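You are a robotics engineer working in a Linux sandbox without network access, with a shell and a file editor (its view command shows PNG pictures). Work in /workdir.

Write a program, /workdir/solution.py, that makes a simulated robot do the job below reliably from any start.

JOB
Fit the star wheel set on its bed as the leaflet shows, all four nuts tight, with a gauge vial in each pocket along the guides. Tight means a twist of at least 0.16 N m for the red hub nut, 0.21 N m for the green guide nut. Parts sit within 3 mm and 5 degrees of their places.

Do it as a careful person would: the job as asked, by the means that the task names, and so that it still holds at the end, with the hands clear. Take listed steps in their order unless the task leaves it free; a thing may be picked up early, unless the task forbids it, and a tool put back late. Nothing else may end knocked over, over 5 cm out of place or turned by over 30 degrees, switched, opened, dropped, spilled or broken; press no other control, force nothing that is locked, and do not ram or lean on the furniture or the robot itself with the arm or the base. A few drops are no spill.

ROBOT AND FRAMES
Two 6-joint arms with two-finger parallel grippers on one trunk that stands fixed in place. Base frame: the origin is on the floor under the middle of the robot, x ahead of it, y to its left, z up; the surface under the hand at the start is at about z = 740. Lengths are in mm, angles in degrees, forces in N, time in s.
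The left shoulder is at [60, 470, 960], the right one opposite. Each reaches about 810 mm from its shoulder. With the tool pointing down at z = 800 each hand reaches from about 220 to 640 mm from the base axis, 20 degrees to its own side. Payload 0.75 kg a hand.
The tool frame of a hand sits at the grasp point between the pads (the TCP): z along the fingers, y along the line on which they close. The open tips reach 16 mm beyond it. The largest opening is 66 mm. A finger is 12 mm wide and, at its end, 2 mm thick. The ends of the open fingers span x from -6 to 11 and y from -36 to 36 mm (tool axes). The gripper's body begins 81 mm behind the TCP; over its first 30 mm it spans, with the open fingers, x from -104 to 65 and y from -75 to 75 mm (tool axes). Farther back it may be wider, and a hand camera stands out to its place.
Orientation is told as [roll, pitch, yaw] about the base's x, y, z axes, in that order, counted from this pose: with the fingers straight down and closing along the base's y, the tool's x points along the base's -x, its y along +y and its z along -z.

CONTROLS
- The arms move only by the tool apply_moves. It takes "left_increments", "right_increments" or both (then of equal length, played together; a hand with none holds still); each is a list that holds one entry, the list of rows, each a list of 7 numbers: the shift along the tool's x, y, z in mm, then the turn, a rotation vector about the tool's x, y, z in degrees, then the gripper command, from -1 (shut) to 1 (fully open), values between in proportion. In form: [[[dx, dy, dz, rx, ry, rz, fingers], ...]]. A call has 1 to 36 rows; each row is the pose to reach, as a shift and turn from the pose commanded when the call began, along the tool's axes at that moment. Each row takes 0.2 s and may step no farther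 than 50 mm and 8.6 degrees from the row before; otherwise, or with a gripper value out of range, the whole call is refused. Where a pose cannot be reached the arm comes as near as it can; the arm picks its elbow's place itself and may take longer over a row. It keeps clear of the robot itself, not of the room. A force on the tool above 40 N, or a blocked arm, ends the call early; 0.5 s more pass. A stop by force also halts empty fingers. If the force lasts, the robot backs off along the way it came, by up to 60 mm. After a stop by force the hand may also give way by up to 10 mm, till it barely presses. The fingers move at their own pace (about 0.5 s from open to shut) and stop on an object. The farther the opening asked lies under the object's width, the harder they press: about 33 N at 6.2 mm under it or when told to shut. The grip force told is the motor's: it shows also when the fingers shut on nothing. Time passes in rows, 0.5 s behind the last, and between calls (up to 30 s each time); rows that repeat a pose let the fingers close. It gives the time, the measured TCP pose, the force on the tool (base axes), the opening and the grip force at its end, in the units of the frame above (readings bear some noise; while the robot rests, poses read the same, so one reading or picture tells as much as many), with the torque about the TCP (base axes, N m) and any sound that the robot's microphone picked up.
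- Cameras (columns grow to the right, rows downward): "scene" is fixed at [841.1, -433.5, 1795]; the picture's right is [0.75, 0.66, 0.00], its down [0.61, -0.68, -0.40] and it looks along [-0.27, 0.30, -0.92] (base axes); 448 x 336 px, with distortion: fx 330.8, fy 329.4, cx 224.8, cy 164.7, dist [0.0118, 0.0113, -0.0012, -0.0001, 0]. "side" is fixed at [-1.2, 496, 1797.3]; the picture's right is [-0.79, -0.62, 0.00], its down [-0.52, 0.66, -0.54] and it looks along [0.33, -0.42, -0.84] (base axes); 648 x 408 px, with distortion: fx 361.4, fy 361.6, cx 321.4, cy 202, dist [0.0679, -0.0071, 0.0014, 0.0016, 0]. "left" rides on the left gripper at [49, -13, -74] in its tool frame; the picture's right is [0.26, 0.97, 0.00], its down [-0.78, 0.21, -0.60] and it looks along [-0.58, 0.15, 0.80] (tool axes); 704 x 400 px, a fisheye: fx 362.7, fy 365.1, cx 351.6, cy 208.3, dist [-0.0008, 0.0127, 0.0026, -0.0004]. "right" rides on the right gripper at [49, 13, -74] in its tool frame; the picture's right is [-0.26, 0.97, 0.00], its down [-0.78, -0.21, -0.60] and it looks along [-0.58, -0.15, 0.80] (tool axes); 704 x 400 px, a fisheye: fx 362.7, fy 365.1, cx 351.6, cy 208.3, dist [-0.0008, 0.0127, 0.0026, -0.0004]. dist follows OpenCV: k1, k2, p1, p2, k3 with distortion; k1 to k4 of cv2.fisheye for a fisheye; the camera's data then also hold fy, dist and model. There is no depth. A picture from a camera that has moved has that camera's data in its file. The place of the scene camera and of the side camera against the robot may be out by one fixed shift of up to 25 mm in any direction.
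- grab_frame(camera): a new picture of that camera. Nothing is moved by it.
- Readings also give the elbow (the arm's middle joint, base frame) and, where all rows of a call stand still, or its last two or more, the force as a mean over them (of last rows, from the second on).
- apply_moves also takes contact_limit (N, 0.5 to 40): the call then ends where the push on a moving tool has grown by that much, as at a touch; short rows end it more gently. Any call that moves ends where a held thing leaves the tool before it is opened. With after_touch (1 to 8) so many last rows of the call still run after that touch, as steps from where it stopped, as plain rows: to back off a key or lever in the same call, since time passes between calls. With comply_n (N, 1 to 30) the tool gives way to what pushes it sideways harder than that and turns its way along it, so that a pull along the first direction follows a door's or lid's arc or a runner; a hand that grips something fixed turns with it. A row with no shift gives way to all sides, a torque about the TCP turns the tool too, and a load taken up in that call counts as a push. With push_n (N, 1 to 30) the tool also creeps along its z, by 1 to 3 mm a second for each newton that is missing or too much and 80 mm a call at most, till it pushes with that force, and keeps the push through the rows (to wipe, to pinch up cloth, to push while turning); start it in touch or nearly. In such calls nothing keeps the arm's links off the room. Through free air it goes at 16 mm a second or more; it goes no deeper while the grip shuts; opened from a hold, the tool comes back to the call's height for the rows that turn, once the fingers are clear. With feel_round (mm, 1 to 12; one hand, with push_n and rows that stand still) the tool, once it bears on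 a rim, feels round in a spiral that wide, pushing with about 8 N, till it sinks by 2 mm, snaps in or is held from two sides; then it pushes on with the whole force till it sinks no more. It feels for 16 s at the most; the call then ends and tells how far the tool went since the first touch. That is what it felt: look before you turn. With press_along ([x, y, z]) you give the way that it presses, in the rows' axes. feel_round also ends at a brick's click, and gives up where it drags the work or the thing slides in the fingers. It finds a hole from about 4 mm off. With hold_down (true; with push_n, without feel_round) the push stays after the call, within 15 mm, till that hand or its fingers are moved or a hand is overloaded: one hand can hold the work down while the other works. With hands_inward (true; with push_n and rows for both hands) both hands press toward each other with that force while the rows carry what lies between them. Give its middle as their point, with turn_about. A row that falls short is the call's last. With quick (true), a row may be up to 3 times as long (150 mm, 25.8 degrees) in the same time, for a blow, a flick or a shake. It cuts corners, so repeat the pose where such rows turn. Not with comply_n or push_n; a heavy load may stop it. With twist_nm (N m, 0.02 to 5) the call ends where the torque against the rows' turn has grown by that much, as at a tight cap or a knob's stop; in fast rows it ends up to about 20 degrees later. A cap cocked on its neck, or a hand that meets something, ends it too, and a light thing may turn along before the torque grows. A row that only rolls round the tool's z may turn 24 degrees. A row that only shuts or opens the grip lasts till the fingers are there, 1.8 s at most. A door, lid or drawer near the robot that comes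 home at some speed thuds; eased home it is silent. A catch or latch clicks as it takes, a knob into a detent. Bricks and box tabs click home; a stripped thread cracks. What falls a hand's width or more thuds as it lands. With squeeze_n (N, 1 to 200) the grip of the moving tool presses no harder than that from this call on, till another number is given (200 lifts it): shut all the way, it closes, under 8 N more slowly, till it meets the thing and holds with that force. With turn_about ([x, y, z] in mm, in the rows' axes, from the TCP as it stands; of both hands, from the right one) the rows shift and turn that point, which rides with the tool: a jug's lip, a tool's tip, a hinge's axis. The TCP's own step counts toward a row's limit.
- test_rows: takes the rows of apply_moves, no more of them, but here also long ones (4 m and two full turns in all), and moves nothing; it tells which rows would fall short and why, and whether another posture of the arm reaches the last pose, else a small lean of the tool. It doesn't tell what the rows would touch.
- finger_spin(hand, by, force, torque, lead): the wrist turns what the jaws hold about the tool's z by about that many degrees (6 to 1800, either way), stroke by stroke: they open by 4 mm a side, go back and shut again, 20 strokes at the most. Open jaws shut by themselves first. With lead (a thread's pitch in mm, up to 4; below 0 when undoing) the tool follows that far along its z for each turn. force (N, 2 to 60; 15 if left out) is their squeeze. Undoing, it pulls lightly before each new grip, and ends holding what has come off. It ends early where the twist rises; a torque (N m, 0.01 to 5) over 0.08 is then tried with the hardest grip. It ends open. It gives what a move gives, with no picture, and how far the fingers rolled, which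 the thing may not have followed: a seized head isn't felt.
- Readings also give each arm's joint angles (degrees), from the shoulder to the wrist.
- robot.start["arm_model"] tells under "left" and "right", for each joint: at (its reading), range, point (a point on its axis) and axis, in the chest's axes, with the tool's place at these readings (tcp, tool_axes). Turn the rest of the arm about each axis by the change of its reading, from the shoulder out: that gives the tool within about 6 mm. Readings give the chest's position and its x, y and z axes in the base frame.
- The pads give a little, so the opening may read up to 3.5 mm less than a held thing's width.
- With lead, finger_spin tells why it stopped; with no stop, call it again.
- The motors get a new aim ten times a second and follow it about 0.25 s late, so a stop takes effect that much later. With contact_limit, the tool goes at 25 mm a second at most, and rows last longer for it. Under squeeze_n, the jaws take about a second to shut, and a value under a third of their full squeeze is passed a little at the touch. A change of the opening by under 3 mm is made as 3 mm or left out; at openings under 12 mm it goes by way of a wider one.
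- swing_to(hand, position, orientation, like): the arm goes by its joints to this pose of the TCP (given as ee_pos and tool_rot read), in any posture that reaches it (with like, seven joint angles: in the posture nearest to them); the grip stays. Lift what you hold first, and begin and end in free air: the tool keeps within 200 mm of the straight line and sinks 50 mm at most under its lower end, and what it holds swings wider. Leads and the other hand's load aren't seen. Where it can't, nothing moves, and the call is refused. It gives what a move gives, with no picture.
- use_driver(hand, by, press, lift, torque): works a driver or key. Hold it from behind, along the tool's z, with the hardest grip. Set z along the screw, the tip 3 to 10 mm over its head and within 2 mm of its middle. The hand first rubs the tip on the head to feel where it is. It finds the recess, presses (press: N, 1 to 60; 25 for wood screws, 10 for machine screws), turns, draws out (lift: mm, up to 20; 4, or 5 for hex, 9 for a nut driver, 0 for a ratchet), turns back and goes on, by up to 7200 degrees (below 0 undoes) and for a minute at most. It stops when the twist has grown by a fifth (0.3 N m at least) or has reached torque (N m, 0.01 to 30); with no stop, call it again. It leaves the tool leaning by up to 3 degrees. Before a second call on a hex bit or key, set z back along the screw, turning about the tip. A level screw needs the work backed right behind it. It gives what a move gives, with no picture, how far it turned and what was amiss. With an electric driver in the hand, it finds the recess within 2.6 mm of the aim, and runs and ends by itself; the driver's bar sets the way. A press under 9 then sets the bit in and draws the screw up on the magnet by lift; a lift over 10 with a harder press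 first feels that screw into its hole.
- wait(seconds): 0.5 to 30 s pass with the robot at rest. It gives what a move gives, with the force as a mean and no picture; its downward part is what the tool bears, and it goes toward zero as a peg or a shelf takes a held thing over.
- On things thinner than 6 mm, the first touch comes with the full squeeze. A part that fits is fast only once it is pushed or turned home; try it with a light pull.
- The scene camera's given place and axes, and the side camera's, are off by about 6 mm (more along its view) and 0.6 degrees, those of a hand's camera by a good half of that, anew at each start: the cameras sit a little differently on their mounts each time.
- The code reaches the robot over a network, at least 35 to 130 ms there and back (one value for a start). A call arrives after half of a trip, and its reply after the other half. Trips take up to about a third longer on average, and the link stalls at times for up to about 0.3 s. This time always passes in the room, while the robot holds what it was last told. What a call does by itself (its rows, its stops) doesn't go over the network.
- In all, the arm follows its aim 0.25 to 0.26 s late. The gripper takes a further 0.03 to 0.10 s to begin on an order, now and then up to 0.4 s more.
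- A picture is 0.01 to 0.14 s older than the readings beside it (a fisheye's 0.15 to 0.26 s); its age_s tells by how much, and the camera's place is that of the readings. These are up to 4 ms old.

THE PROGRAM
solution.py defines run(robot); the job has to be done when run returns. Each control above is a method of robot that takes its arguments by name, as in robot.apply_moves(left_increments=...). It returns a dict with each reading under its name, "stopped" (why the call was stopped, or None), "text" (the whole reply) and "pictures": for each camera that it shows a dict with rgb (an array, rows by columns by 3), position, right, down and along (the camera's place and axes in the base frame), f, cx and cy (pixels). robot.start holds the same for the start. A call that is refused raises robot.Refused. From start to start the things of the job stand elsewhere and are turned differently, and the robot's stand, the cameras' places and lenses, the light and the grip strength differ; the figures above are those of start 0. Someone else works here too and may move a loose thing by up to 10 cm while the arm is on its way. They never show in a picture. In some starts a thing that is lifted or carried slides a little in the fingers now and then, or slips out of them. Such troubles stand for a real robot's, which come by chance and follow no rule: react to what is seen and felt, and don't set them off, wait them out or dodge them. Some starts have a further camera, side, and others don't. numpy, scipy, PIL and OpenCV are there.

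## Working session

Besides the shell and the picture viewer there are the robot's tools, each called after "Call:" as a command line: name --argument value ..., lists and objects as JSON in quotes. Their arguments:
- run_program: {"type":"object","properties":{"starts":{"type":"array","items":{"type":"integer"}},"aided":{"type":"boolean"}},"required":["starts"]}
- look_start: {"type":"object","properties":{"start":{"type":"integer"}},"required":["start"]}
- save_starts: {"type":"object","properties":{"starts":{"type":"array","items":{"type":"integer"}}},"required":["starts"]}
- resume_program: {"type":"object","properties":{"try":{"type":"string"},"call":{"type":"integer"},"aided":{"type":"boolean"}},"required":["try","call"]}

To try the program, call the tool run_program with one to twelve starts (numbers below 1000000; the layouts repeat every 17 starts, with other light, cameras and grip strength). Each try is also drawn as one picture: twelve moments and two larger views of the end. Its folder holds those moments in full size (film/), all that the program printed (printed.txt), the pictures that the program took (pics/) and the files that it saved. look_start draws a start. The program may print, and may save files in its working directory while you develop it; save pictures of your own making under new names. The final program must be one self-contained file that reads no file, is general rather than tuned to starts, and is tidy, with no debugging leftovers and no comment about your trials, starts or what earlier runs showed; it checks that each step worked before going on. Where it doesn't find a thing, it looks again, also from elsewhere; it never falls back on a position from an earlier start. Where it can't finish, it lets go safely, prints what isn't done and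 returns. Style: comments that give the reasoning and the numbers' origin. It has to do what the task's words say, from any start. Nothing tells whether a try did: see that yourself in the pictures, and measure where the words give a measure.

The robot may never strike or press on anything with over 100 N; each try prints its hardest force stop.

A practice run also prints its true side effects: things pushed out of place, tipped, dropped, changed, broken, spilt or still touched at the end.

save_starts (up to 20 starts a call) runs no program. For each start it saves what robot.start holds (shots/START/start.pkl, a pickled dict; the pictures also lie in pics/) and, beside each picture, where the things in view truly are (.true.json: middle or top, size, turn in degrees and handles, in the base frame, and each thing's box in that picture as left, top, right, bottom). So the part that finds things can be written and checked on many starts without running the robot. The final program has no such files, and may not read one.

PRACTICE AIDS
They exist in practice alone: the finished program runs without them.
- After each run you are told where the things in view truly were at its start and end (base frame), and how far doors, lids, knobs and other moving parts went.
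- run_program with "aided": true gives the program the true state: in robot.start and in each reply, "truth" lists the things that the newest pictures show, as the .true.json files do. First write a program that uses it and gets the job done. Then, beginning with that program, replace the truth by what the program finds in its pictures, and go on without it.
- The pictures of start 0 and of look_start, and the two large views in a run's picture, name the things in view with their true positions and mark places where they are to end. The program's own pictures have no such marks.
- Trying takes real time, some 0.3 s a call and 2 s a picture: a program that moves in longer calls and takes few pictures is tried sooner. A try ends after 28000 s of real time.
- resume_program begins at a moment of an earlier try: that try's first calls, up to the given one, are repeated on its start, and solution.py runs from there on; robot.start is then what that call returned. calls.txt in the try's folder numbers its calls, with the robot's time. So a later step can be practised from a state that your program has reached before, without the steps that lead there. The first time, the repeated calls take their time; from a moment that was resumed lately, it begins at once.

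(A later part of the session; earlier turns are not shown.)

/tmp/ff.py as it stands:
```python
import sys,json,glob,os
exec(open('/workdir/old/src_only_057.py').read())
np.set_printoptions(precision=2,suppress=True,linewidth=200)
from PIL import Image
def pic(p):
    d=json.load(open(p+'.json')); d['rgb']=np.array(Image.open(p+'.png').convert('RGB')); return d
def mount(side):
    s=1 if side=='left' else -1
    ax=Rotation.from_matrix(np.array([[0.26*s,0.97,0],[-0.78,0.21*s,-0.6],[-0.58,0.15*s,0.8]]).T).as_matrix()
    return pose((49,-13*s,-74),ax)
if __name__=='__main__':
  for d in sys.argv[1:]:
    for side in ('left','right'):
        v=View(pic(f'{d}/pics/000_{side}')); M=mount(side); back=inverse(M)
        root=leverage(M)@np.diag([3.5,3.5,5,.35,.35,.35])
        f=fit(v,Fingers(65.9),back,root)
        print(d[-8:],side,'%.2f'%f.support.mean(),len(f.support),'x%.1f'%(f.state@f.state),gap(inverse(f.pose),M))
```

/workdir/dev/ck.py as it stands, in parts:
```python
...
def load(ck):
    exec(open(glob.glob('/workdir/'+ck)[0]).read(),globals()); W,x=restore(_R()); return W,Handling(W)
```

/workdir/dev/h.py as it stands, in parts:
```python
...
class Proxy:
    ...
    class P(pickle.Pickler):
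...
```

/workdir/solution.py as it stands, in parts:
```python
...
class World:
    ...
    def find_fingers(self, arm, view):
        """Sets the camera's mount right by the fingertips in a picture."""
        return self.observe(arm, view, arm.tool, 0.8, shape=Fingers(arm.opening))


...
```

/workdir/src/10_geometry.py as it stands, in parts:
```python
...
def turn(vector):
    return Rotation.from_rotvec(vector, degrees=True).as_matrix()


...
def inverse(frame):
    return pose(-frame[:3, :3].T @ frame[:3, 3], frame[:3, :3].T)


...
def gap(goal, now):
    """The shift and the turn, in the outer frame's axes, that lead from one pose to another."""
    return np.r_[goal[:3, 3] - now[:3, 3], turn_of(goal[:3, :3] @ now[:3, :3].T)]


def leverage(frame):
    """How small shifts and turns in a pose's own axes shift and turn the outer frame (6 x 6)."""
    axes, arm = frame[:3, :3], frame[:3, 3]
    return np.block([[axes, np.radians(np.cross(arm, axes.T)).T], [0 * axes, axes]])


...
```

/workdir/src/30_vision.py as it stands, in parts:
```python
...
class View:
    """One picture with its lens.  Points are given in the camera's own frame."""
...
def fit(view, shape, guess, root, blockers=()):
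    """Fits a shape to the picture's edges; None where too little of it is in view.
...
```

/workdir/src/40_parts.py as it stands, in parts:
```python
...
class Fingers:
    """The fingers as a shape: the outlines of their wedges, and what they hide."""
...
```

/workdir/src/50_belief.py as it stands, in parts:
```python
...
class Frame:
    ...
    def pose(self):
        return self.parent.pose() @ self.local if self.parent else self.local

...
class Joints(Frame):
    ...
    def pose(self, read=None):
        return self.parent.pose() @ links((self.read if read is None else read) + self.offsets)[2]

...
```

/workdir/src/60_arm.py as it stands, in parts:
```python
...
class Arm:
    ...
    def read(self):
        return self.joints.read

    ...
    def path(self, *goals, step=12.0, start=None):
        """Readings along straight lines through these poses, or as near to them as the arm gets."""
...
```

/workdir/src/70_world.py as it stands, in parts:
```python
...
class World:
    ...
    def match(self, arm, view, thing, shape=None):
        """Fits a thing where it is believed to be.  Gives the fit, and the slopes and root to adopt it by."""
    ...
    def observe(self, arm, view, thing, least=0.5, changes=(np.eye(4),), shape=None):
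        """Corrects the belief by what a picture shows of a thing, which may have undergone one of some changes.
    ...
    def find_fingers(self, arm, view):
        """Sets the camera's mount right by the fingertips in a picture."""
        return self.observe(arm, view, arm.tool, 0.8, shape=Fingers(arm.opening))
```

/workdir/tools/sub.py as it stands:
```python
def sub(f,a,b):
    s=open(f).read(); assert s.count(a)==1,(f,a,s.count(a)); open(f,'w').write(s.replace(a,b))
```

```bash
cd /workdir && cat > /tmp/ff3.py <<'E'
exec(open('/tmp/ff.py').read().split("if __name__")[0])
import itertools,time,hashlib,pickle
from multiprocessing import Pool
cv2.setNumThreads(1)
def f1(v,M,s):
    M2=M@pose(s)
    root=leverage(M2)@np.diag([3.5,3.5,5,.35,.35,.35])
    f=fit(v,Fingers(65.9),inverse(M2),root)
    return (f.support.mean(),f.score,f.state@f.state,s,gap(inverse(f.pose),M)[:3],len(f.support)) if f else None
def one(a):
    d,side=a
    v=View(pic(f'{d}/pics/000_{side}')); M=mount(side)
    t=time.time()
    return d,side,f1(v,M,(0,0,0)),time.time()-t
if __name__=='__main__':
    seen=set();jobs=[]
    for p in sorted(glob.glob('runs/*/pics/000_left.png')+glob.glob('shots/*/pics/000_left.png')):
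        d=os.path.dirname(os.path.dirname(p))
        h=hashlib.md5(open(p[:-4]+'.json','rb').read()).hexdigest()
        if h in seen: continue
        seen.add(h); jobs+=[(d,'left'),(d,'right')]
    with Pool(2) as P: res=P.map(one,jobs)
    pickle.dump(res,open('/tmp/ff3.pkl','wb'))
    print(np.mean([r[3] for r in res]))
    for r in sorted(res,key=lambda r:r[2][0] if r[2] else 0)[:14]: print(r[0],r[1],r[2])
    print(np.std([r[2][4] for r in res if r[2] and r[2][0]>0.93],0),np.mean([r[2][4] for r in res if r[2] and r[2][0]>0.93],0),np.abs([r[2][4] for r in res if r[2] and r[2][0]>0.93]).max(0))
E
OMP_NUM_THREADS=1 OPENBLAS_NUM_THREADS=1 timeout 100 python /tmp/ff3.py
```

```text
0.3498870813718406
runs/002_start1 left (np.float64(0.8761134721418622), np.float64(64.73681497774237), np.float64(2.973515664081215), (0, 0, 0), array([-5.87, -1.12,  0.18]), 372)
runs/002_start1 right (np.float64(0.9126086203126613), np.float64(64.6654552468515), np.float64(3.2986682898167974), (0, 0, 0), array([-0.03, -4.86, -2.64]), 357)
runs/044_start112 left (np.float64(0.9542918146061543), np.float64(70.70252545156431), np.float64(0.7061812814155328), (0, 0, 0), array([-0.66, -1.57,  1.66]), 371)
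shots/13 left (np.float64(0.9579934945621791), np.float64(70.33660878974376), np.float64(3.6993987190498716), (0, 0, 0), array([-4.62, -3.9 ,  0.45]), 370)
runs/037_start8 left (np.float64(0.9591984810085575), np.float64(63.041739824747324), np.float64(4.326928761472661), (0, 0, 0), array([ 2.77, -1.2 , -8.04]), 332)
runs/057_start200 left (np.float64(0.9619242214041756), np.float64(65.46603996273424), np.float64(2.1971785420756915), (0, 0, 0), array([ 0.27, -1.74, -5.98]), 342)
runs/054_start146 left (np.float64(0.9628111907361686), np.float64(65.5832245401271), np.float64(3.1041542958271116), (0, 0, 0), array([ 0.58, -2.83, -5.39]), 343)
runs/020_start26 left (np.float64(0.9641833022585885), np.float64(65.2617734082591), np.float64(3.3035187051775514), (0, 0, 0), array([ 4.28,  0.37, -5.5 ]), 341)
runs/057_start211 left (np.float64(0.967221550787917), np.float64(69.60724947728463), np.float64(1.507643264019884), (0, 0, 0), array([ 1.15, -3.77, -0.08]), 361)
runs/039_start44 left (np.float64(0.9681904716561731), np.float64(72.86928324028752), np.float64(0.8818554839195668), (0, 0, 0), array([-0.73,  0.86,  3.48]), 377)
runs/050_start122 left (np.float64(0.968796151142457), np.float64(72.29873387322489), np.float64(1.1147882148726662), (0, 0, 0), array([-3.07, -0.1 ,  1.3 ]), 374)
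runs/044_start116 left (np.float64(0.9694263379208311), np.float64(72.17897086945015), np.float64(2.227461380186856), (0, 0, 0), array([-2.76,  1.12,  1.65]), 374)
runs/020_start25 right (np.float64(0.9699477794378958), np.float64(67.37146381843735), np.float64(4.792468654019625), (0, 0, 0), array([ 0.12, -3.37, -4.47]), 351)
runs/020_start23 right (np.float64(0.9705048771609441), np.float64(67.01014980476602), np.float64(2.2859244680233775), (0, 0, 0), array([ 4.48,  0.3 , -3.44]), 347)
[2.73 1.9  3.53] [-0.16  0.1  -1.57] [ 7.54  5.25 10.07]
```

Call:
save_starts --starts '[206,300,301,302,303,304,305,306,307,308,309,310,311,312,313,314]'

```text
shots/206: start.pkl, pics/000_scene.true.json, pics/000_right.true.json, pics/000_left.true.json, pics/000_side.true.json
shots/300: start.pkl, pics/000_scene.true.json, pics/000_right.true.json, pics/000_left.true.json, pics/000_side.true.json
shots/301: start.pkl, pics/000_scene.true.json, pics/000_right.true.json, pics/000_left.true.json, pics/000_side.true.json
shots/302: start.pkl, pics/000_scene.true.json, pics/000_right.true.json, pics/000_left.true.json, pics/000_side.true.json
shots/303: start.pkl, pics/000_scene.true.json, pics/000_right.true.json, pics/000_left.true.json, pics/000_side.true.json
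shots/304: start.pkl, pics/000_scene.true.json, pics/000_right.true.json, pics/000_left.true.json, pics/000_side.true.json
shots/305: start.pkl, pics/000_scene.true.json, pics/000_right.true.json, pics/000_left.true.json, pics/000_side.true.json
shots/306: start.pkl, pics/000_scene.true.json, pics/000_right.true.json, pics/000_left.true.json, pics/000_side.true.json
shots/307: start.pkl, pics/000_scene.true.json, pics/000_right.true.json, pics/000_left.true.json, pics/000_side.true.json
shots/308: start.pkl, pics/000_scene.true.json, pics/000_right.true.json, pics/000_left.true.json
shots/309: start.pkl, pics/000_scene.true.json, pics/000_right.true.json, pics/000_left.true.json
shots/310: start.pkl, pics/000_scene.true.json, pics/000_right.true.json, pics/000_left.true.json, pics/000_side.true.json
shots/311: start.pkl, pics/000_scene.true.json, pics/000_right.true.json, pics/000_left.true.json, pics/000_side.true.json
shots/312: start.pkl, pics/000_scene.true.json, pics/000_right.true.json, pics/000_left.true.json, pics/000_side.true.json
shots/313: start.pkl, pics/000_scene.true.json, pics/000_right.true.json, pics/000_left.true.json, pics/000_side.true.json
shots/314: start.pkl, pics/000_scene.true.json, pics/000_right.true.json, pics/000_left.true.json, pics/000_side.true.json
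```

```bash
cd /workdir && cat src/00_head.py && PYTHONPATH=tools python - <<'E'
from sub import sub
sub('src/70_world.py','''        """Sets the camera's mount right by the fingertips in a picture."""
        return self.observe(arm, view, arm.tool, 0.8, shape=Fingers(arm.opening))''','''        """Sets the camera's mount right by the fingertips in a picture.

        Their edges lie close together and can be taken for each other, so the search begins from
        all sides in turn.  At the true place, some 97 % of their contour lies on edges.
        """
        told, fingers, shares = arm.camera.local, Fingers(arm.opening), {}
        for shift in sorted(product((0, -5, 5), repeat=3), key=length):
            arm.camera.local = told @ pose(shift)
            found = self.match(arm, view, arm.tool, fingers)[0]
            shares[shift] = found.support.mean() if found else 0
            if shares[shift] > 0.95:
                break
        arm.camera.local = told @ pose(max(shares, key=shares.get))
        if not self.observe(arm, view, arm.tool, 0.8, shape=fingers):
            arm.camera.local = told''')
E
```

```text
"""Fits the star wheel set on its bed."""
import math
from collections import namedtuple
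from contextlib import contextmanager
from functools import cached_property
from itertools import islice, product

import cv2
import numpy as np
from scipy.linalg import eigh
from scipy.ndimage import maximum_filter1d
from scipy.optimize import lsq_linear
from scipy.spatial import KDTree
from scipy.spatial.transform import Rotation
```

```bash
cd /workdir && cat tools/build.py && cp solution.py /tmp/solution_057_logging.py && cat src/*.py > /tmp/srconly.py && cat > /tmp/ff4.py <<'E'
import sys,pickle,time
exec(open('/tmp/srconly.py').read())
np.set_printoptions(precision=2,suppress=True,linewidth=200)
cv2.setNumThreads(1)
class R: pass
for s in sys.argv[1:]:
    r=R(); r.start=pickle.load(open(f'/workdir/shots/{s}/start.pkl','rb'))
    w=World(r)
    for arm in w.arms:
        v=View(r.start['pictures'][arm.side]); told=arm.camera.local
        t=time.time()
        first=w.match(arm,v,arm.tool,Fingers(arm.opening))[0].support.mean()
        w.find_fingers(arm,v)
        f=w.match(arm,v,arm.tool,Fingers(arm.opening))[0].support.mean()
        print(s,arm.side,'first %.2f final %.2f'%(first,f),gap(arm.camera.local,told),'%.1fs'%(time.time()-t))
E
OMP_NUM_THREADS=1 timeout 200 python /tmp/ff4.py 206 300 301 302 303 304 305 306 307 308 309 310 311 312 313 314
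```

```text
import sys,glob
# build.py [dev files...]: src/*.py followed by the given files -> solution.py
open('/workdir/solution.py','w').write(''.join(open(f).read() for f in sorted(glob.glob('/workdir/src/[0-9]*.py'))+sys.argv[1:]))
206 left first 0.83 final 0.99 [  4.71  -5.14 -12.69   0.17   0.05  -0.36] 1.3s
206 right first 0.99 final 0.99 [ 1.17 -0.99 -7.72 -0.02 -0.17  0.33] 1.0s
300 left first 0.99 final 0.99 [ 1.26  2.26 -1.12 -0.05  0.41 -0.08] 1.0s
300 right first 0.99 final 0.99 [ 2.01 -2.56 -3.33 -0.15  0.06 -0.02] 1.0s
301 left first 0.98 final 0.98 [ 1.35 -1.29  1.29 -0.07 -0.06  0.03] 0.9s
301 right first 0.99 final 0.99 [-0.77 -1.98 -4.66 -0.2   0.11  0.09] 0.8s
302 left first 0.99 final 0.97 [-0.01  2.22  2.76  0.1  -0.15 -0.13] 0.8s
302 right first 0.99 final 0.99 [-1.22  0.05 -0.41 -0.24  0.07 -0.24] 0.8s
303 left first 0.99 final 0.99 [-2.52  0.24  0.19  0.11 -0.17 -0.34] 0.9s
303 right first 0.99 final 0.99 [ 1.7  -3.38 -1.07 -0.27  0.09  0.22] 0.8s
304 left first 0.98 final 0.98 [-2.9  -1.46  1.48 -0.11 -0.33  0.21] 0.9s
304 right first 0.98 final 0.99 [-3.93 -0.53  4.02 -0.07 -0.38 -0.06] 1.0s
305 left first 0.99 final 0.99 [-1.07  2.98  2.09  0.23 -0.09 -0.29] 1.0s
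305 right first 0.99 final 0.98 [ 4.16  6.14 -9.57 -0.01 -0.07 -0.14] 0.9s
306 left first 0.99 final 0.99 [ 1.65 -2.1  -1.56 -0.06  0.03 -0.08] 0.9s
306 right first 0.98 final 0.99 [ 3.44  1.28 -5.42 -0.21  0.08 -0.17] 1.0s
307 left first 0.98 final 0.98 [-1.49  1.04 -0.72 -0.14  0.25  0.06] 0.9s
307 right first 0.99 final 0.99 [ 3.    1.2  -4.79 -0.13 -0.05  0.11] 0.8s
308 left first 0.99 final 0.99 [ 1.94  1.84 -0.04 -0.19  0.15  0.03] 0.8s
308 right first 0.99 final 0.99 [-0.07 -2.01 -1.1  -0.02  0.34  0.04] 0.8s
309 left first 0.99 final 0.98 [ 2.47  4.49  1.22  0.03  0.01 -0.1 ] 0.9s
309 right first 0.99 final 0.99 [ 2.63  1.37 -7.58  0.01 -0.04 -0.05] 0.8s
310 left first 0.99 final 0.98 [ 4.87 -0.52 -8.94  0.03 -0.05  0.  ] 0.8s
310 right first 0.99 final 0.99 [-2.34 -1.52  0.01  0.05 -0.42  0.21] 0.9s
311 left first 0.99 final 0.99 [ 3.02  0.37  2.55 -0.02  0.   -0.13] 0.9s
311 right first 0.98 final 0.98 [-1.91 -3.18  1.43 -0.06 -0.04  0.07] 0.9s
312 left first 0.99 final 0.99 [-1.08 -1.85 -2.43  0.13  0.12 -0.03] 1.0s
312 right first 0.99 final 0.99 [ 0.45 -1.66 -4.09 -0.39 -0.03  0.38] 0.9s
313 left first 0.99 final 0.98 [ 2.09  0.96  3.6  -0.13 -0.11 -0.  ] 0.9s
313 right first 0.99 final 0.99 [ 0.9  -0.66 -5.89 -0.22  0.32  0.36] 0.9s
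314 left first 0.99 final 0.99 [-0.79 -3.9  -8.61 -0.06 -0.36 -0.04] 0.9s
314 right first 0.97 final 0.97 [ 0.28  2.6  -3.97 -0.27  0.11  0.15] 0.9s
```

```bash
cd /workdir && ls runs/057_start211 | head -30; cat runs/057_start211/*.txt 2>/dev/null | grep -i -n "wheel" | cut -c1-250 | tail -20; cat src/40_parts.py
```

```text
calls.txt
ck_on10_1088.txt
ck_on11_1261.txt
ck_on8_654.txt
ck_on9_922.txt
ck_s0_82.txt
ck_s10_1048.txt
ck_s11_1222.txt
ck_s12_1368.txt
ck_s13_1423.txt
ck_s14_1476.txt
ck_s15_1560.txt
ck_s16_1629.txt
ck_s1_133.txt
ck_s2_182.txt
ck_s3_227.txt
ck_s4_296.txt
ck_s5_366.txt
ck_s6_413.txt
ck_s7_561.txt
ck_s8_605.txt
ck_s9_881.txt
film
film.png
fits.pkl
moves.pkl
out.txt
pics
printed.txt
s0004.jpg
2453:   look 1550 bed 0.80 n50 x1 [-0.2 -0.1 -0.1 -0.1 0.0 -0.0] | wheel 0.35 n507 x11 [0.7 -1.0 -0.1 0.1 -0.2 0.0] | vial 0.43 n50 x2 [-1.6 -0.8 1.5 0.0 -0.0 -0.0] | redN 0.49 n191 x2 | greenN 0.71 n196 x1 [-2.4 -0.4 0.7 0.0 -0.0 0.0] | greenN 0.68 
2456:   look 1556 bed 0.89 n240 x0 [0.4 -0.1 -0.0 -0.1 -0.0 0.1] | wheel 0.31 n733 x7 [0.8 -1.3 -1.2 0.1 -0.0 -0.1] | vial 0.67 n131 x1 [-2.3 -0.9 2.6 0.1 0.0 0.0] | vial 0.43 n79 x2 [-0.2 2.0 1.9 0.0 -0.1 -0.0] | redN 0.51 n74 x0 | greenN 0.76 n156 
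2458:   look 1559 bed 0.86 n262 x1 [-0.2 0.3 0.2 -0.0 0.0 0.0] | wheel 0.31 n735 x4 | vial 0.65 n133 x1 [-2.4 -0.7 2.5 0.0 -0.0 -0.0] | vial 0.41 n79 x2 [-0.2 2.9 2.7 -0.0 -0.0 -0.0] | redN 0.58 n49 x0 | greenN 0.74 n159 x1 | spacer 0.60 n15 x0 [0.7 
2471:   look 1588 bed 0.85 n16 x0 [0.0 0.2 0.1 0.0 -0.0 0.0] | wheel 0.45 n36 x1 | vial 0.66 n122 x4 [1.8 -2.1 1.7 -0.0 -0.1 -0.2] | vial 0.75 n73 x2 [1.9 -2.4 2.9 0.0 0.1 -0.0] | redN 0.62 n32 x1 [-0.9 0.3 1.7 0.1 0.0 -0.0] | greenN 0.78 n127 x3 [0.
2474:   look 1591 bed 0.96 n66 x0 [-0.1 0.3 -0.2 0.0 0.0 0.0] | wheel 0.45 n122 x3 | vial 0.74 n115 x2 | vial 0.80 n23 x0 | vial 0.39 n17 x1 [2.0 -0.8 -2.5 -0.0 0.0 0.0] | redN 0.82 n221 x16 [-1.1 1.2 1.3 -0.2 0.1 -0.2] | spacer 0.74 n15 x1 [1.3 -5.0
2477:   look 1594 bed 0.85 n81 x1 [0.2 0.4 -0.1 0.0 -0.0 0.1] | wheel 0.42 n191 x0 | vial 0.76 n107 x3 [0.7 -1.3 1.0 0.1 0.1 -0.0] | redN 0.80 n281 x10 [-0.7 0.9 1.0 0.0 0.1 -0.0] | greenN 0.78 n147 x2 [-0.1 -0.7 1.2 -0.0 -0.1 -0.1] | spacer 0.65 n20
2480:   look 1597 bed 0.86 n75 x0 [-0.1 -0.0 -0.2 0.0 0.0 0.0] | wheel 0.66 n340 x13 | vial 0.67 n82 x0 | vial 0.51 n25 x1 [1.5 -0.9 -1.6 -0.0 0.0 -0.0] | redN 0.74 n283 x7 [-1.5 0.6 0.8 -0.0 0.1 0.0] | greenN 0.70 n252 x3 [0.2 -0.7 1.0 -0.1 -0.0 -0.
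2483:   look 1600 bed 0.84 n69 x0 [-0.2 -0.1 -0.1 0.0 0.0 -0.0] | wheel 0.36 n333 x7 | vial 0.31 n97 x1 [0.2 -3.0 2.2 0.0 -0.0 0.0] | vial 0.39 n36 x4 [-2.4 1.1 2.3 -0.0 -0.0 0.0] | redN 0.74 n280 x3 [-1.4 0.1 0.7 -0.0 0.1 -0.0] | greenN 0.68 n249 x2
2489:   look 1606 bed 0.84 n71 x0 [0.1 0.3 0.1 0.0 -0.0 0.0] | wheel 0.40 n353 x9 [-0.5 -1.1 0.7 0.1 0.0 0.2] | vial 0.34 n85 x1 [0.1 -2.5 1.9 -0.0 -0.0 0.0] | vial 0.51 n28 x4 [-3.1 1.4 3.0 0.0 0.0 0.0] | redN 0.75 n276 x2 [-1.2 0.1 0.5 0.0 0.1 0.0]
2492:   look 1609 bed 0.80 n73 x1 [-0.1 0.4 -0.2 0.1 0.0 0.0] | wheel 0.38 n344 x11 [0.2 -1.0 0.4 0.2 0.1 0.1] | vial 0.28 n89 x1 [0.1 -2.5 1.9 0.0 -0.0 0.0] | vial 0.50 n28 x1 [-2.0 0.7 2.0 0.0 0.0 0.0] | redN 0.78 n284 x5 | greenN 0.69 n249 x1 | gr
2498:   look 1615 bed 0.72 n97 x1 [-0.5 -0.5 -0.4 -0.1 -0.0 0.0] | wheel 0.56 n502 x54 [1.3 0.6 0.4 -0.2 -0.4 0.5] | vial 0.50 n91 x2 [-1.7 0.2 1.5 -0.1 -0.3 -0.0] | redN 0.63 n131 x10 | greenN 0.56 n330 x2 | greenN 0.67 n134 x1 [3.0 0.3 1.0 -0.0 0.0
2502:   look 1619 bed 0.78 n78 x0 [-0.1 0.2 0.0 0.0 0.0 0.0] | wheel 0.35 n484 x8 | vial 0.49 n89 x3 [-1.7 0.7 1.5 -0.1 -0.2 0.0] | redN 0.63 n141 x3 | greenN 0.57 n326 x1 | greenN 0.67 n135 x1 [2.5 0.3 0.7 -0.0 0.0 -0.0] | greenN 0.59 n182 x2 [1.3 -
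2505:   look 1625 bed 0.72 n344 x2 [0.4 0.4 -0.6 0.1 -0.1 0.0] | wheel 0.36 n608 x4 | vial 0.26 n81 x1 [0.2 -6.4 4.9 -0.0 -0.0 -0.0] | vial 0.64 n123 x5 [-3.5 1.3 3.5 -0.1 0.0 -0.0] | redN 0.80 n80 x1 [-1.3 0.5 1.0 0.0 0.0 -0.0] | greenN 0.70 n304 x1
2507:   look 1628 bed 0.73 n344 x4 [0.0 -0.4 -0.2 -0.0 0.0 -0.1] | wheel 0.37 n613 x4 | vial 0.28 n81 x1 [0.3 -5.9 4.6 -0.0 -0.0 0.0] | vial 0.72 n124 x1 [-3.2 0.8 3.1 -0.0 0.0 0.0] | redN 0.79 n72 x0 [-1.1 0.4 0.8 0.0 0.0 0.0] | greenN 0.70 n306 x3 
2511:   look 1633 bed 0.84 n136 x0 [0.1 -0.1 -0.1 -0.0 0.0 0.0] | wheel 0.32 n494 x21 [1.9 -0.8 -0.5 0.0 0.1 0.4] | vial 0.17 n110 x1 [2.3 1.4 -2.8 -0.0 -0.0 0.0] | vial 0.36 n140 x2 [1.8 1.6 -3.4 -0.0 -0.0 0.0] | vial 0.27 n68 x0 [-0.0 -1.4 -1.4 0.0
2512:   look 1637 bed 0.83 n134 x1 [0.0 -0.4 -0.6 -0.1 0.0 -0.0] | wheel 0.39 n455 x1 | vial 0.15 n85 x1 [-0.6 -4.7 4.8 -0.0 -0.0 0.0] | vial 0.19 n78 x0 [0.3 2.4 -2.6 0.0 0.0 0.0] | vial 0.69 n126 x5 [-3.5 2.0 4.9 -0.1 0.1 0.0] | redN 0.83 n206 x4 [
2513:   look 1641 bed 0.66 n96 x0 [0.0 0.2 -0.3 0.0 -0.0 0.0] | wheel 0.33 n462 x11 | vial 0.19 n91 x0 [-0.8 -1.0 1.3 -0.0 -0.0 0.0] | vial 0.32 n105 x9 [3.4 6.4 -7.8 -0.1 -0.2 0.1] | vial 0.58 n88 x17 [0.5 1.7 1.7 -0.2 0.2 0.3] | redN 0.79 n226 x8 [
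2514:   look 1645 bed 0.74 n141 x0 [0.4 0.3 -0.4 -0.0 -0.1 -0.0] | wheel 0.42 n423 x5 | vial 0.26 n110 x3 [2.6 -7.5 6.8 0.0 -0.0 0.0] | vial 0.25 n21 x0 [0.7 -2.8 2.3 0.0 0.0 0.0] | vial 0.57 n150 x4 [-3.4 -0.9 3.7 0.0 0.0 0.0] | redN 0.85 n198 x4 [-
2515:   look 1649 bed 0.84 n167 x1 [0.6 -0.9 -0.2 -0.1 -0.1 -0.0] | wheel 0.37 n510 x3 [0.5 -1.2 -0.8 0.0 0.1 0.1] | vial 0.25 n136 x2 [3.0 0.3 -3.7 -0.0 0.0 -0.0] | vial 0.34 n135 x7 [4.8 -2.7 -8.5 0.2 -0.1 0.0] | vial 0.38 n108 x10 [-0.1 -3.4 -3.3 
2516:   look 1653 bed 0.75 n76 x0 [0.0 0.0 -0.3 0.0 0.0 -0.0] | wheel 0.37 n471 x3 | vial 0.41 n48 x1 [-2.2 -4.2 4.4 0.1 0.0 -0.1] | vial 0.22 n109 x1 [2.1 2.6 -3.4 -0.0 -0.0 -0.0] | vial 0.57 n81 x8 [-0.3 1.5 1.4 -0.1 0.1 0.1] | redN 0.81 n213 x3 [-


# ---------------------------------------------------------------------------------------------
# The set and the hand.  All sizes are measured on them in pictures of the hand cameras.
# ---------------------------------------------------------------------------------------------

TABLE = 740.0
WALLS = 640.0  # they stand this far to the left and to the right of the robot's middle
# The bed's frame lies on the plate under the shaft, x toward the middle post.
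PLATE, PLATE_ENDS = 12.0, (-80.2, 114.6)  # its thickness, and from where to where it goes along x
POSTS = [88 * heading(angle) for angle in (0, 90, -90)]
POST_TOP, SHAFT_TOP = 60.0, 72.0
BED = Shape(Solid(box(*PLATE_ENDS, -120, 120), [(1, 0.6 - PLATE), (1, -0.6)]),
            Solid(box(-1, 1, -1, 1), [(7, 0), (7, 47.6), (4.3, 55)]),
            lathe([(3.5, 55), (3.5, SHAFT_TOP)]),
            *(lathe(profile, at=post[:2]) for post in POSTS
              for profile in ([(10, 0), (10, 12)], [(4, 12), (4, 42.3)], [(3.5, 42.3), (3.5, POST_TOP)])))


def wheel_shape():
    """A disc of radius 64 with eight pockets of radius 16 on radius 58, a boss and a square hole."""
    lip = math.degrees(math.acos((64 ** 2 + 58 ** 2 - 16 ** 2) / (2 * 64 * 58)))
    mouth = math.degrees(math.acos((16 ** 2 + 58 ** 2 - 64 ** 2) / (2 * 16 * 58)))
    outline = []
    for angle in np.arange(22.5, 360, 45):
        outline += [arc(64, angle - 45 + lip, angle - lip, count=4)[:-1],
                    arc(16, angle + 180 + mouth, angle + 180 - mouth, 58 * heading(angle)[:2], 15)[:-1]]
    square = [box(-7.4, 7.4, -7.4, 7.4)]
    return Shape(Solid(np.vstack(outline), [(1, 0), (1, 10)], square), Solid(arc(22), [(1, 10), (1, 22)], square))


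def nut_shape(radius, bevel):
    """A knob with six lobes, the first along x, on a round foot; its top is bevelled from a height."""
    outline = arc(1, count=72) * (1 + 0.07 * np.cos(np.arange(72) * np.pi / 6))[:, None]
    return Shape(lathe([(10.6, 0), (10.6, 8.1)]), lathe([(6.9, 26), (6.9, 26.2)]),
                 Solid(outline, [(radius - 1.4, 8.1), (radius, 9.8), (radius, bevel), (radius - 1.8, 26)]))


WHEEL = wheel_shape()
GUIDE = Shape(Solid(np.vstack([arc(100, -99, 99, count=60), arc(74, 99, -99, count=60)]), [(1, 0), (1, 10)],
                    [arc(4.5, middle=post[:2], count=24) for post in POSTS]))
COLLAR = Shape(lathe([(21, 0), (21, 12)], bore=10.7))
SPACER = Shape(lathe([(9.5, 0), (10, 1), (10, 11), (9.5, 12)], bore=4.5))
RED_NUT, GREEN_NUT = nut_shape(20.2, 24.2), nut_shape(13.7, 22.6)
VIAL = Shape(lathe([(14, 0), (15, 1.5), (15, 42), (13.6, 48.7), (8.4, 52.7), (8.4, 58.5)]), lathe([(9.8, 58.5), (9.8, 62)]))

# Cuts through a finger from its root to its tip: z, then x from and to, then y from and to,
# counted outward from half the opening.
FINGER = np.array([(-81, -29, 14, 9, 24), (-67, -29, 26.5, 7.8, 22.7), (-60, -27, 30, 7.1, 22.6), (-53, -25, 29.5, 6.5, 22.4),
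                   (-46, -22.6, 25, 5.8, 22.4), (-38, -19.9, 19.8, 5.1, 22.4), (15.3, -1.7, 8.3, 0.25, 2)])
# The corners of the gripper's body, as the task gives them, and of the wrist behind it.
HAND_CORNERS = np.vstack([level(box(-104, 65, -75, 75), -81), level(box(-104, 65, -75, 75), -130), level(box(-45, 45, -45, 45), -245)])


def finger_rings(opening, side):
    return np.array([level(box(x0, x1, *sorted(side * (opening / 2 + np.array([y0, y1])))), z) for z, x0, x1, y0, y1 in FINGER])


class Fingers:
    """The fingers as a shape: the outlines of their wedges, and what they hide."""

    def __init__(self, opening):
        edges = np.vstack([wall(finger_rings(opening, side)[-2:], 0.5) for side in (-1, 1)])
        self.opening, self.edges, self.sharp = opening, edges[edges[:, 2] > -30], False

    contours = Shape.contours

    def hides(self, eye, points):
        x, y, z = np.linspace(points, eye, 80).T
        x0, x1, y0, y1 = (np.interp(z, FINGER[:, 0], column) for column in FINGER.T[1:])
        aside = np.abs(y) - self.opening / 2
        # A held part sinks into the pads by up to a millimetre.
        return ((z < FINGER[-1, 0]) & (x > x0 + 0.3) & (x < x1 - 0.3) & (aside > y0 + 1) & (aside < y1 - 0.3)).any(1)


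def finger_mask(view, tool, opening):
    """The pixels that the fingers cover, the tool's pose being given in the camera."""
    mask = np.zeros(view.blind.shape, np.uint8)
    for side in (-1, 1):
        rings = finger_rings(opening, side)
        rings = np.concatenate([rings[:-2], np.linspace(rings[-2], rings[-1], 8)])
        for pair in zip(rings, rings[1:]):
            rim = np.linspace(pair, np.roll(pair, 1, 1), 5).reshape(-1, 3)
            cv2.fillConvexPoly(mask, cv2.convexHull(np.round(view.pixels(moved(tool, rim))).astype(np.int32)), 1)
    return cv2.dilate(mask, cv2.getStructuringElement(cv2.MORPH_ELLIPSE, (7, 7))) > 0
```

```bash
cd /workdir && cat dev/spy.py | head -80; awk '/look 12[2-9][0-9]|look 13[0-9][0-9]|look 14[0-2][0-9]/' runs/057_start211/out.txt | sed -E 's/^ *look ([0-9]+).*(wheel [^|]*).*/\1 \2/' | cut -c1-110
```

```text
# ---- logging wrappers
def _wrap(cls,name,before=None,after=None):
    f=getattr(cls,name)
    def g(s,*a,**k):
        if before: before(s,*a,**k)
        r=f(s,*a,**k)
        if after: after(s,r,*a,**k)
        return r
    setattr(cls,name,g)
G={'W':None,'view':None,'log':[],'seat':None}
def desc(st,hold):
    arm,g,way=st.best(hold); T=st.place@way@g
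    return f"{arm.side[0]} T{tilt_of(st.place@way):.0f} g{180-tilt_of(g):.0f} ({(st.place@way)[0,3]:.0f},{(st.place@way)[1,3]:.0f}) L{180-tilt_of(T):.0f} a{wrap(azimuth_of(T)-arm.azimuth_to(T[:3,3])):.0f} h{way[2,3]%740:.0f} c{st.costs[hold].min():.1f} q{np.round(arm.reading_for(T)[1:5]).astype(int).tolist()}"
def r1(v): return '['+' '.join('%.1f'%x for x in np.ravel(v))+']'
def flush():
    if G['view']:
        arm,v,n=G['view']; say(f'   look {n}',' | '.join(G['log'])); G['log']=[]; G['view']=None
        G['snap'](arm,v,n)
        if G.get('view2'): a,v,n=G['view2']; G['view2']=None; _keep(a); G['snap'](a,v,n)
def _snap(arm,view,n,sc=1.25):
    W=G['W']; im=cv2.resize(view.rgb[...,::-1],None,fx=sc,fy=sc,interpolation=cv2.INTER_CUBIC).copy(); back=inverse(G['cam'])
    th=[(s,back@f) for s,f in G['poses']]
    for k,(s,f) in enumerate(th):
        if length(f[:3,3])>330: continue
        p,_=sighted(view,s,f,[t for j,t in enumerate(th) if j!=k and length(t[1][:3,3]-f[:3,3])<200],200)
        if len(p):
            for u,v in view.pixels(moved(f,p))[::2]: cv2.circle(im,(int(((u+.5)*sc-.5)*16),int(((v+.5)*sc-.5)*16)),10,(255,0,255),-1,cv2.LINE_AA,4)
    cv2.imwrite(f's{n:04d}.jpg',im[::-1,::-1],[cv2.IMWRITE_JPEG_QUALITY,85])
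G['snap']=_snap
def _keep(arm): G['cam']=arm.camera.pose(); G['poses']=[(t.shape,t.pose()) for t in G['W'].things]
def _looked(s,v): G['view']=(s,v,s.robot.n); _keep(s)
_wrap(Arm,'look',lambda s:G.update(view2=G['view']) if G['view'] and G['view'][0] is not s and not G['log'] else flush(),_looked)
_match=World.match
def match(s,arm,view,thing,shape=None):
    f,*sl=_match(s,arm,view,thing,shape); nm=thing.kind.name.replace(' nut','N') if hasattr(thing,'kind') else 'fingers'
    if f is not None:
        if shape is None and G.get('fits') is not None:
            back=inverse(arm.camera.pose())
            if G.get('lastview') is not view: G['lastview']=view; pickle.dump(('view',s.robot.n,cv2.imencode('.png',view.rgb)[1],np.packbits(view.blind),view.focal,view.centre,view.dist),G['fits'])
            pickle.dump(('fit',thing.kind.name,thing is arm.held,f.pose,f.support.mean(),[(o.kind.name,back@o.pose()) for o in s.things if o is not thing]),G['fits']); G['fits'].flush()
        d=gap(inverse(inverse(arm.camera.pose())@thing.pose())@f.pose,pose())
        G['log'].append(f'{nm}{"*" if thing is arm.held else "#" if thing.parent not in (None,s.bed) else ""} {f.support.mean():.2f} n{len(f.support)} x{f.state@f.state:.0f}'+(' '+r1(d) if not getattr(thing,'seat',0) or np.abs(d).max()>1 else ''))
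    elif not getattr(thing,'seat',0): G['log'].append(nm+' none')
    return (f,*sl)
World.match=match
_wrap(World,'observe',None,lambda s,r,arm,*a,**k:_keep(arm))
def rel(arm):
    W=G['W']; p=arm.held; seat=G['seat']
    if p is None or seat is None: return ''
    T=inverse(W.bed.pose()@seat.place)@p.pose()
    if length(T[:2,3])>30: return ''
    a=azimuth_of(arm.tool.pose())-yaw_of(W.bed.pose()); R=about(2,-a)
    return f'rel {r1(R@T[:3,3])} tilt {r1((R@T[:3,2])[:2]*57.3)}'+(f' yaw {wrap(yaw_of(T),p.kind.period):.1f}' if p.kind.name in('guide','wheel') else '')
def _played(s,r,*a,**k):
    x=rel(s)
    if x: say(f'     n{s.robot.n}',x,'lag %.2f'%(s.command-s.read)[1],'q1 %.1f'%s.read[1],'f',r1(s.force),'w',s.opening)
_wrap(Arm,'play',lambda *a,**k:flush(),_played)
_wrap(Arm,'_swing',lambda *a,**k:flush())
def _take(s,route): flush(); say(f'TAKE n{s.world.robot.n} t{s.world.robot.t:.0f} {route.part.kind.name} cost {route.cost:.1f} p{route.prices[route.hold]:.1f}',desc(route.origin,route.hold),'->',desc(route.target,route.hold))
def _taken(s,r,route):
    flush(); arm,grasp,way=route.origin.best(route.hold); p=route.part; A=inverse(p.local); B=grasp; R=about(2,-azimuth_of(B))
    say('  hold err',r1(R@(moved(A,PAD)-moved(B,PAD))),r1(R@gap(A,B)[3:]),'w',arm.opening,'truth',tnear(s.world,p))
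_wrap(Handling,'take',_take,_taken)
_wrap(Handling,'relay',lambda s,route:say(f'PUT n{s.world.robot.n} t{s.world.robot.t:.0f}',desc(route.target,route.hold)))
def _thread(s,H,route,seat): flush(); G['seat']=seat; say(f'THREAD n{H.world.robot.n} t{H.world.robot.t:.0f} {seat.name} entry {seat.entry:.1f}',desc(route.goal,route.hold))
def trel(s):
    W=G['W']; t=tnear(W,s.part)
    if not t or s.part.kind.name=='guide': return ''
    hub=np.array([614.4 if W.bed.pose()[0,3]>590 else 564.4,30.2,752]); d=np.array(t[0])-hub-s.seat.place[:3,3]-s.part.kind.height/2*Z
    return 'TRUE '+r1(about(2,-azimuth_of(s.arm.tool.pose()))@d)+' %s'%t[3]
def _threaded(s,r): flush(); G['seat']=None; say('  LET GO')
_wrap(Threading,'__init__',_thread); _wrap(Threading,'run',None,_threaded)
_wrap(Threading,'look',None,lambda s,r,give:(flush(),say('       >',rel(s.arm),'top %.1f'%s.height(),trel(s))))
_call0=Arm._call
def _call(s,c,**k):
    before=s.read.copy()
    try: _call0(s,c,**k)
    finally:
        t=s.robot.last.get('text','')
   look 1226 bed 0.86 n249 x0 [0.4 0.4 0.3 0.1 -0.0 -0.0] | redN 0.90 n147 x0 [0.8 -0.7 -2.8 -0.0 0.0 0.3] | r
   look 1231 redN 0.84 n234 x2 [-1.4 1.8 0.2 0.1 0.1 0.2]
   look 1234 redN 0.76 n274 x2 [-1.5 1.1 0.7 0.1 0.1 -0.3]
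   look 1242 redN* 0.78 n246 x0 [0.0 -0.1 0.6 0.2 -0.3 0.5]
1245 wheel 0.87 n396 x2 
1248 wheel 0.46 n37 x0 
1252 wheel 0.50 n27 x0 
1260 wheel 0.58 n113 x2 [1.1 0.9 -1.8 0.0 0.0 -0.0] 
   look 1372 bed 0.86 n398 x0 [0.2 0.1 -0.0 0.0 -0.1 0.0] | vial 0.74 n164 x0 [0.6 -0.3 -0.9 -0.0 0.0 -0.0] | 
   look 1377 vial 0.75 n184 x1 [-0.4 0.4 0.1 -0.0 0.1 -0.0]
   look 1380 vial 0.62 n247 x2 [0.4 0.3 0.2 -0.2 0.1 -0.0]
   look 1390 vial* 0.62 n301 x1 [1.3 -0.2 0.4 -0.2 -1.8 0.0]
   look 1395 bed none | guide 0.93 n41 x0 | vial* 0.57 n301 x0 [-0.9 -0.2 0.1 -0.2 0.6 0.0] | vial* 0.57 n301 
1398 wheel 0.37 n18 x0 
1401 wheel 0.73 n77 x5 
1404 wheel 0.44 n187 x15 [-0.3 -0.7 -1.3 0.1 -0.2 0.1] 
1407 wheel 0.42 n394 x6 
1414 wheel 0.67 n39 x5 
1422 wheel 0.59 n198 x5 [0.9 -1.0 -1.1 -0.0 0.0 0.1] 
   look 1427 bed 0.93 n56 x0 [-0.4 0.2 -0.5 -0.0 0.1 0.0] | vial 0.79 n169 x0 [-0.4 0.1 -0.1 -0.0 -0.1 0.0]
```

```bash
cd /workdir && awk '/look 1260/,/look 1427/' runs/057_start211/out.txt | cut -c1-260 | head -120
```

```text
   look 1260 bed 0.72 n168 x1 [-0.3 -0.3 -0.5 -0.1 0.1 0.1] | wheel 0.78 n561 x4 [1.1 1.0 -1.2 0.0 -0.1 -0.1] | greenN 0.75 n241 x1 [0.1 -1.8 2.3 0.0 0.0 -0.1] | greenN 0.82 n156 x0 | spacer 0.75 n18 x0 | greenN 0.87 n94 x0 [0.1 -1.1 0.9 0.0 0.0 -0.0] | wheel 
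  INSPECT [-0.0 -0.0 0.4 -0.0 0.0]
  SEATED t2196 the red nut None
checkpoint on11 1261
TIGHT n1264 red nut left stance (12, 41) [-37.6 59.2 43.6 -1.9 37.5 -0.5] (0, 0)
  L1 n1267 t2207 (0, 0) h 7.8 ye -20 [-47.7 -0.6 43.5] 
  L0 n1270 t2211 (0, 0) h 7.8 ye -17 [-24.2 0.2 -1.8] 
  L0 n1275 t2228 (0, 0) h 7.3 ye 6 [-25.3 -0.1 1.1] 
  L0 n1281 t2249 (0, 0) h 6.7 ye -11 [-24.6 -0.2 1.9] 
  L0 n1287 t2270 (0, 0) h 6.0 ye 30 [-24.4 -1.2 2.2] 
  L0 n1292 t2287 (0, 0) h 5.3 ye 21 [-23.9 -2.9 -2.5] 
  L0 n1297 t2304 (0, 0) h 4.7 ye 20 [-22.7 -0.3 -0.8] 
  L0 n1302 t2320 (0, 0) h 4.1 ye 19 [-23.2 0.5 0.5] 
  L0 n1307 t2337 (0, 0) h 3.4 ye 20 [-23.9 -0.4 0.6] 
  L0 n1312 t2354 (0, 0) h 2.9 ye 22 [-24.5 -0.0 -1.6] 
  L0 n1317 t2371 (0, 0) h 2.3 ye 25 [-26.0 0.7 -0.9] 
  L0 n1322 t2388 (0, 0) h 1.6 ye 22 [-26.3 -1.1 -0.9] 
  L0 n1327 t2406 (0, 0) h 1.0 ye 20 [-25.1 -0.9 1.5] 
  L0 n1332 t2423 (0, 0) h 0.5 ye 1 [-24.3 0.3 1.5] 
  L0 n1337 t2440 (0, 0) h 0.4 ye -9 [-24.8 -0.3 0.5] 
  L0 n1342 t2458 (0, 0) h 0.4 ye -19 [-24.1 -0.8 -2.2] 
TIGHT n1343 red nut left stance (9, 38) [-37.6 61.5 38.8 -1.8 43.1 -0.6] (0, 0)
  L1 n1346 t2464 (0, 0) h 0.4 ye -19 [-46.6 1.0 43.8] 
TIGHT n1347 red nut left stance (9, 38) [-37.5 61.5 38.9 -1.9 43.0 -0.5] (0, 0)
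  EMB [8.7 0.8 -0.6] a16 ph22 y0 w48.3 f-9 q61.3,18,42
     shut [9.2 0.7 -0.4] a17 ph22 y0 w37.4 f1 q61.6,18,43
     end [12.6 0.4 -0.7] a-7 ph-14 y0 w41.9 f14 q61.9,-12,42
  SHORT 1352 ['left hand out of reach, approached as far as the arm can: row 1 (row 1: the arm is stretched; short by 0.0 mm and 3.0 degrees)']
     sound 0.5
  L1 n1357 t2484 (0, 0) h 0.4 ye -19 [-46.6 -0.7 43.5] 
TIGHT n1358 red nut left stance (9, 38) [-37.5 61.5 39.0 -1.9 42.9 -0.6] (0, 0)
  EMB [9.4 0.4 -0.2] a16 ph22 y0 w47.8 f-10 q61.3,18,42
     shut [9.5 0.6 -1.2] a17 ph22 y0 w37.4 f-6 q61.7,19,43
     end [12.7 0.2 -1.5] a-7 ph-14 y0 w41.9 f18 q62.2,-12,42
     sound 0.5
  L1 n1367 t2504 (0, 0) h 0.4 ye -19 [-47.1 -0.8 42.3] 
  TIGHTENED t2504 red nut short of stop 0
checkpoint s12 1368
   look 1372 bed 0.86 n398 x0 [0.2 0.1 -0.0 0.0 -0.1 0.0] | vial 0.74 n164 x0 [0.6 -0.3 -0.9 -0.0 0.0 -0.0] | vial 0.74 n165 x1 [-0.3 1.2 -0.4 -0.0 -0.0 -0.0] | vial 0.76 n168 x0 [0.1 1.0 -0.6 0.0 -0.0 -0.0]
TAKE n1372 t2512 vial cost 2.7 p0.5 l T0 g50 (425,-16) L50 a-67 h0 c0.7 q[61, 52, -56, 71] -> l T0 g50 (667,49) L50 a-14 h8 c1.5 q[65, 39, -29, 31]
   look 1377 vial 0.75 n184 x1 [-0.4 0.4 0.1 -0.0 0.1 -0.0]
   look 1380 vial 0.62 n247 x2 [0.4 0.3 0.2 -0.2 0.1 -0.0]
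   look 1390 vial* 0.62 n301 x1 [1.3 -0.2 0.4 -0.2 -1.8 0.0]
  hold err [0.1 0.0 0.7] [0.2 1.5 0.1] w 18.6 truth None
THREAD n1390 t2536 the vial at 22.5 degrees entry 44.0 l T0 g49 (667,49) L49 a-14 h0 c0.8 q[67, 36, -27, 33]
     n1392 rel [6.3 1.0 143.4] tilt [-3.8 -0.8] lag -0.70 q1 57.5 f [-8.7 4.9 -1.2] w 18.6
     n1393 rel [0.6 0.4 84.6] tilt [0.4 0.0] lag -2.10 q1 62.9 f [-8.6 3.5 -0.4] w 18.6
   look 1395 bed none | guide 0.93 n41 x0 | vial* 0.57 n301 x0 [-0.9 -0.2 0.1 -0.2 0.6 0.0] | vial* 0.57 n301 x0 [-0.1 -0.1 0.0 -0.1 0.0 0.0] | vial* 0.57 n301 x1 [7.2 -0.1 0.4 -0.1 -6.9 -0.0] | vial* 0.57 n301 x1 [-7.4 -0.1 0.5 -0.1 7.0 0.0] | vial* 0.57 n301
       > rel [-0.4 0.4 83.7] tilt [1.2 0.2] top 83.7 
     n1396 rel [-0.5 -0.7 55.2] tilt [0.1 0.1] lag -4.07 q1 62.3 f [11.3 -6.8 -1.3] w 18.6
   look 1398 bed none | wheel 0.37 n18 x0 | redN 0.86 n78 x1 | greenN 0.79 n172 x1 [-1.1 0.1 0.2 0.0 0.1 0.1] | guide 0.78 n219 x1 | vial* 0.58 n297 x1 [-0.5 -0.2 0.1 -0.1 0.2 0.0] | vial* 0.57 n300 x0 [-0.3 -0.2 0.1 -0.2 0.2 -0.0] | vial* 0.57 n297 x1 [7.1 -0
       > rel [-1.1 -1.3 53.7] tilt [0.3 0.2] top 53.7 
     n1399 rel [-2.3 -1.1 36.1] tilt [-0.1 -0.2] lag -0.42 q1 62.2 f [2.5 -1.7 1.6] w 18.4
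   look 1401 bed 0.86 n44 x0 [0.2 -0.3 0.2 -0.0 -0.0 -0.0] | wheel 0.73 n77 x5 | redN 0.81 n182 x25 [0.2 1.4 1.5 0.2 -0.2 -0.1] | greenN 0.63 n165 x11 [-3.7 -1.4 2.0 -0.1 -0.1 -0.1] | guide 0.73 n226 x8 | guide 0.75 n17 x0 | vial* 0.54 n299 x0 [-0.4 0.1 0.1 0.
       > rel [-2.4 -1.6 35.6] tilt [0.6 -0.2] top 35.6 
     n1402 rel [-0.2 -1.7 21.0] tilt [0.0 0.5] lag -0.33 q1 63.9 f [-8.4 4.4 6.1] w 18.6
   look 1404 bed 0.65 n50 x2 [0.3 -0.6 0.1 -0.1 -0.0 -0.1] | wheel 0.44 n187 x15 [-0.3 -0.7 -1.3 0.1 -0.2 0.1] | redN 0.80 n252 x4 | greenN 0.32 n68 x2 [-3.8 -0.4 1.4 0.0 -0.0 -0.0] | guide 0.69 n302 x8 | guide 0.56 n41 x0 | vial* 0.52 n278 x1 [-1.2 0.1 0.3 0.
       > rel [-0.9 -0.4 20.5] tilt [0.3 0.2] top 20.5 
     n1405 rel [-2.6 0.1 0.2] tilt [0.2 -0.1] lag -0.04 q1 65.3 f [-2.0 1.7 3.9] w 18.6
   look 1407 bed 0.27 n32 x0 [-0.1 -0.1 0.3 -0.0 0.0 0.0] | wheel 0.42 n394 x6 | redN 0.62 n172 x1 | greenN 0.56 n28 x0 | greenN 0.62 n128 x3 | greenN 0.47 n108 x5 | guide 0.62 n301 x2 | guide 0.41 n50 x0 | vial* 0.49 n246 x1 [-0.5 -0.2 0.3 -0.1 -0.1 0.0] | vi
       > rel [-2.7 0.3 0.5] tilt [-0.0 -0.1] top 0.5 
     n1408 rel [-0.9 0.1 1.2] tilt [-0.6 -0.1] lag -0.11 q1 65.3 f [1.7 -1.4 0.6] w 18.6
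     n1409 rel [0.4 -1.6 1.9] tilt [-1.0 0.3] lag -0.12 q1 65.3 f [2.9 -1.4 0.7] w 18.6
     n1410 rel [-1.0 -1.5 0.5] tilt [-0.5 0.3] lag -0.21 q1 65.4 f [-7.7 4.3 1.7] w 18.6
     n1411 rel [-1.0 -1.5 0.5] tilt [-0.4 0.3] lag -0.27 q1 65.5 f [-4.7 1.7 0.8] w 18.6
     n1412 rel [-0.1 -0.6 1.3] tilt [-0.5 0.3] lag -0.44 q1 65.7 f [-8.6 5.3 1.2] w 18.6
   look 1414 bed 0.28 n31 x1 [0.3 -0.1 0.3 -0.0 0.0 0.0] | wheel 0.68 n400 x11 [0.5 -1.6 0.0 -0.2 -0.0 0.2] | redN 0.63 n175 x7 | greenN 0.47 n21 x1 [-2.6 -0.4 0.4 -0.0 0.0 -0.0] | greenN 0.58 n127 x1 [-0.3 1.0 -0.4 -0.1 -0.0 -0.0] | greenN 0.47 n93 x11 | whee
       > rel [-0.5 -0.2 1.6] tilt [-0.6 0.4] top 1.6 
  LET GO
   look 1422 bed 0.83 n152 x0 [0.2 -0.1 0.0 -0.1 0.0 0.1] | wheel 0.78 n727 x28 [1.0 -1.7 -0.8 0.1 0.0 0.6] | redN 0.70 n135 x1 [0.4 1.1 0.8 0.0 -0.0 0.0] | greenN 0.86 n71 x0 | greenN 0.71 n161 x1 | spacer 0.68 n19 x0 | spacer 0.78 n17 x0 [-0.7 -0.4 1.0 0.0 -
  INSPECT [-0.3 0.4 -0.5 0.0 -0.1]
  SEATED t2583 the vial at 22.5 degrees None
checkpoint s13 1423
   look 1427 bed 0.93 n56 x0 [-0.4 0.2 -0.5 -0.0 0.1 0.0] | vial 0.79 n169 x0 [-0.4 0.1 -0.1 -0.0 -0.1 0.0]
```

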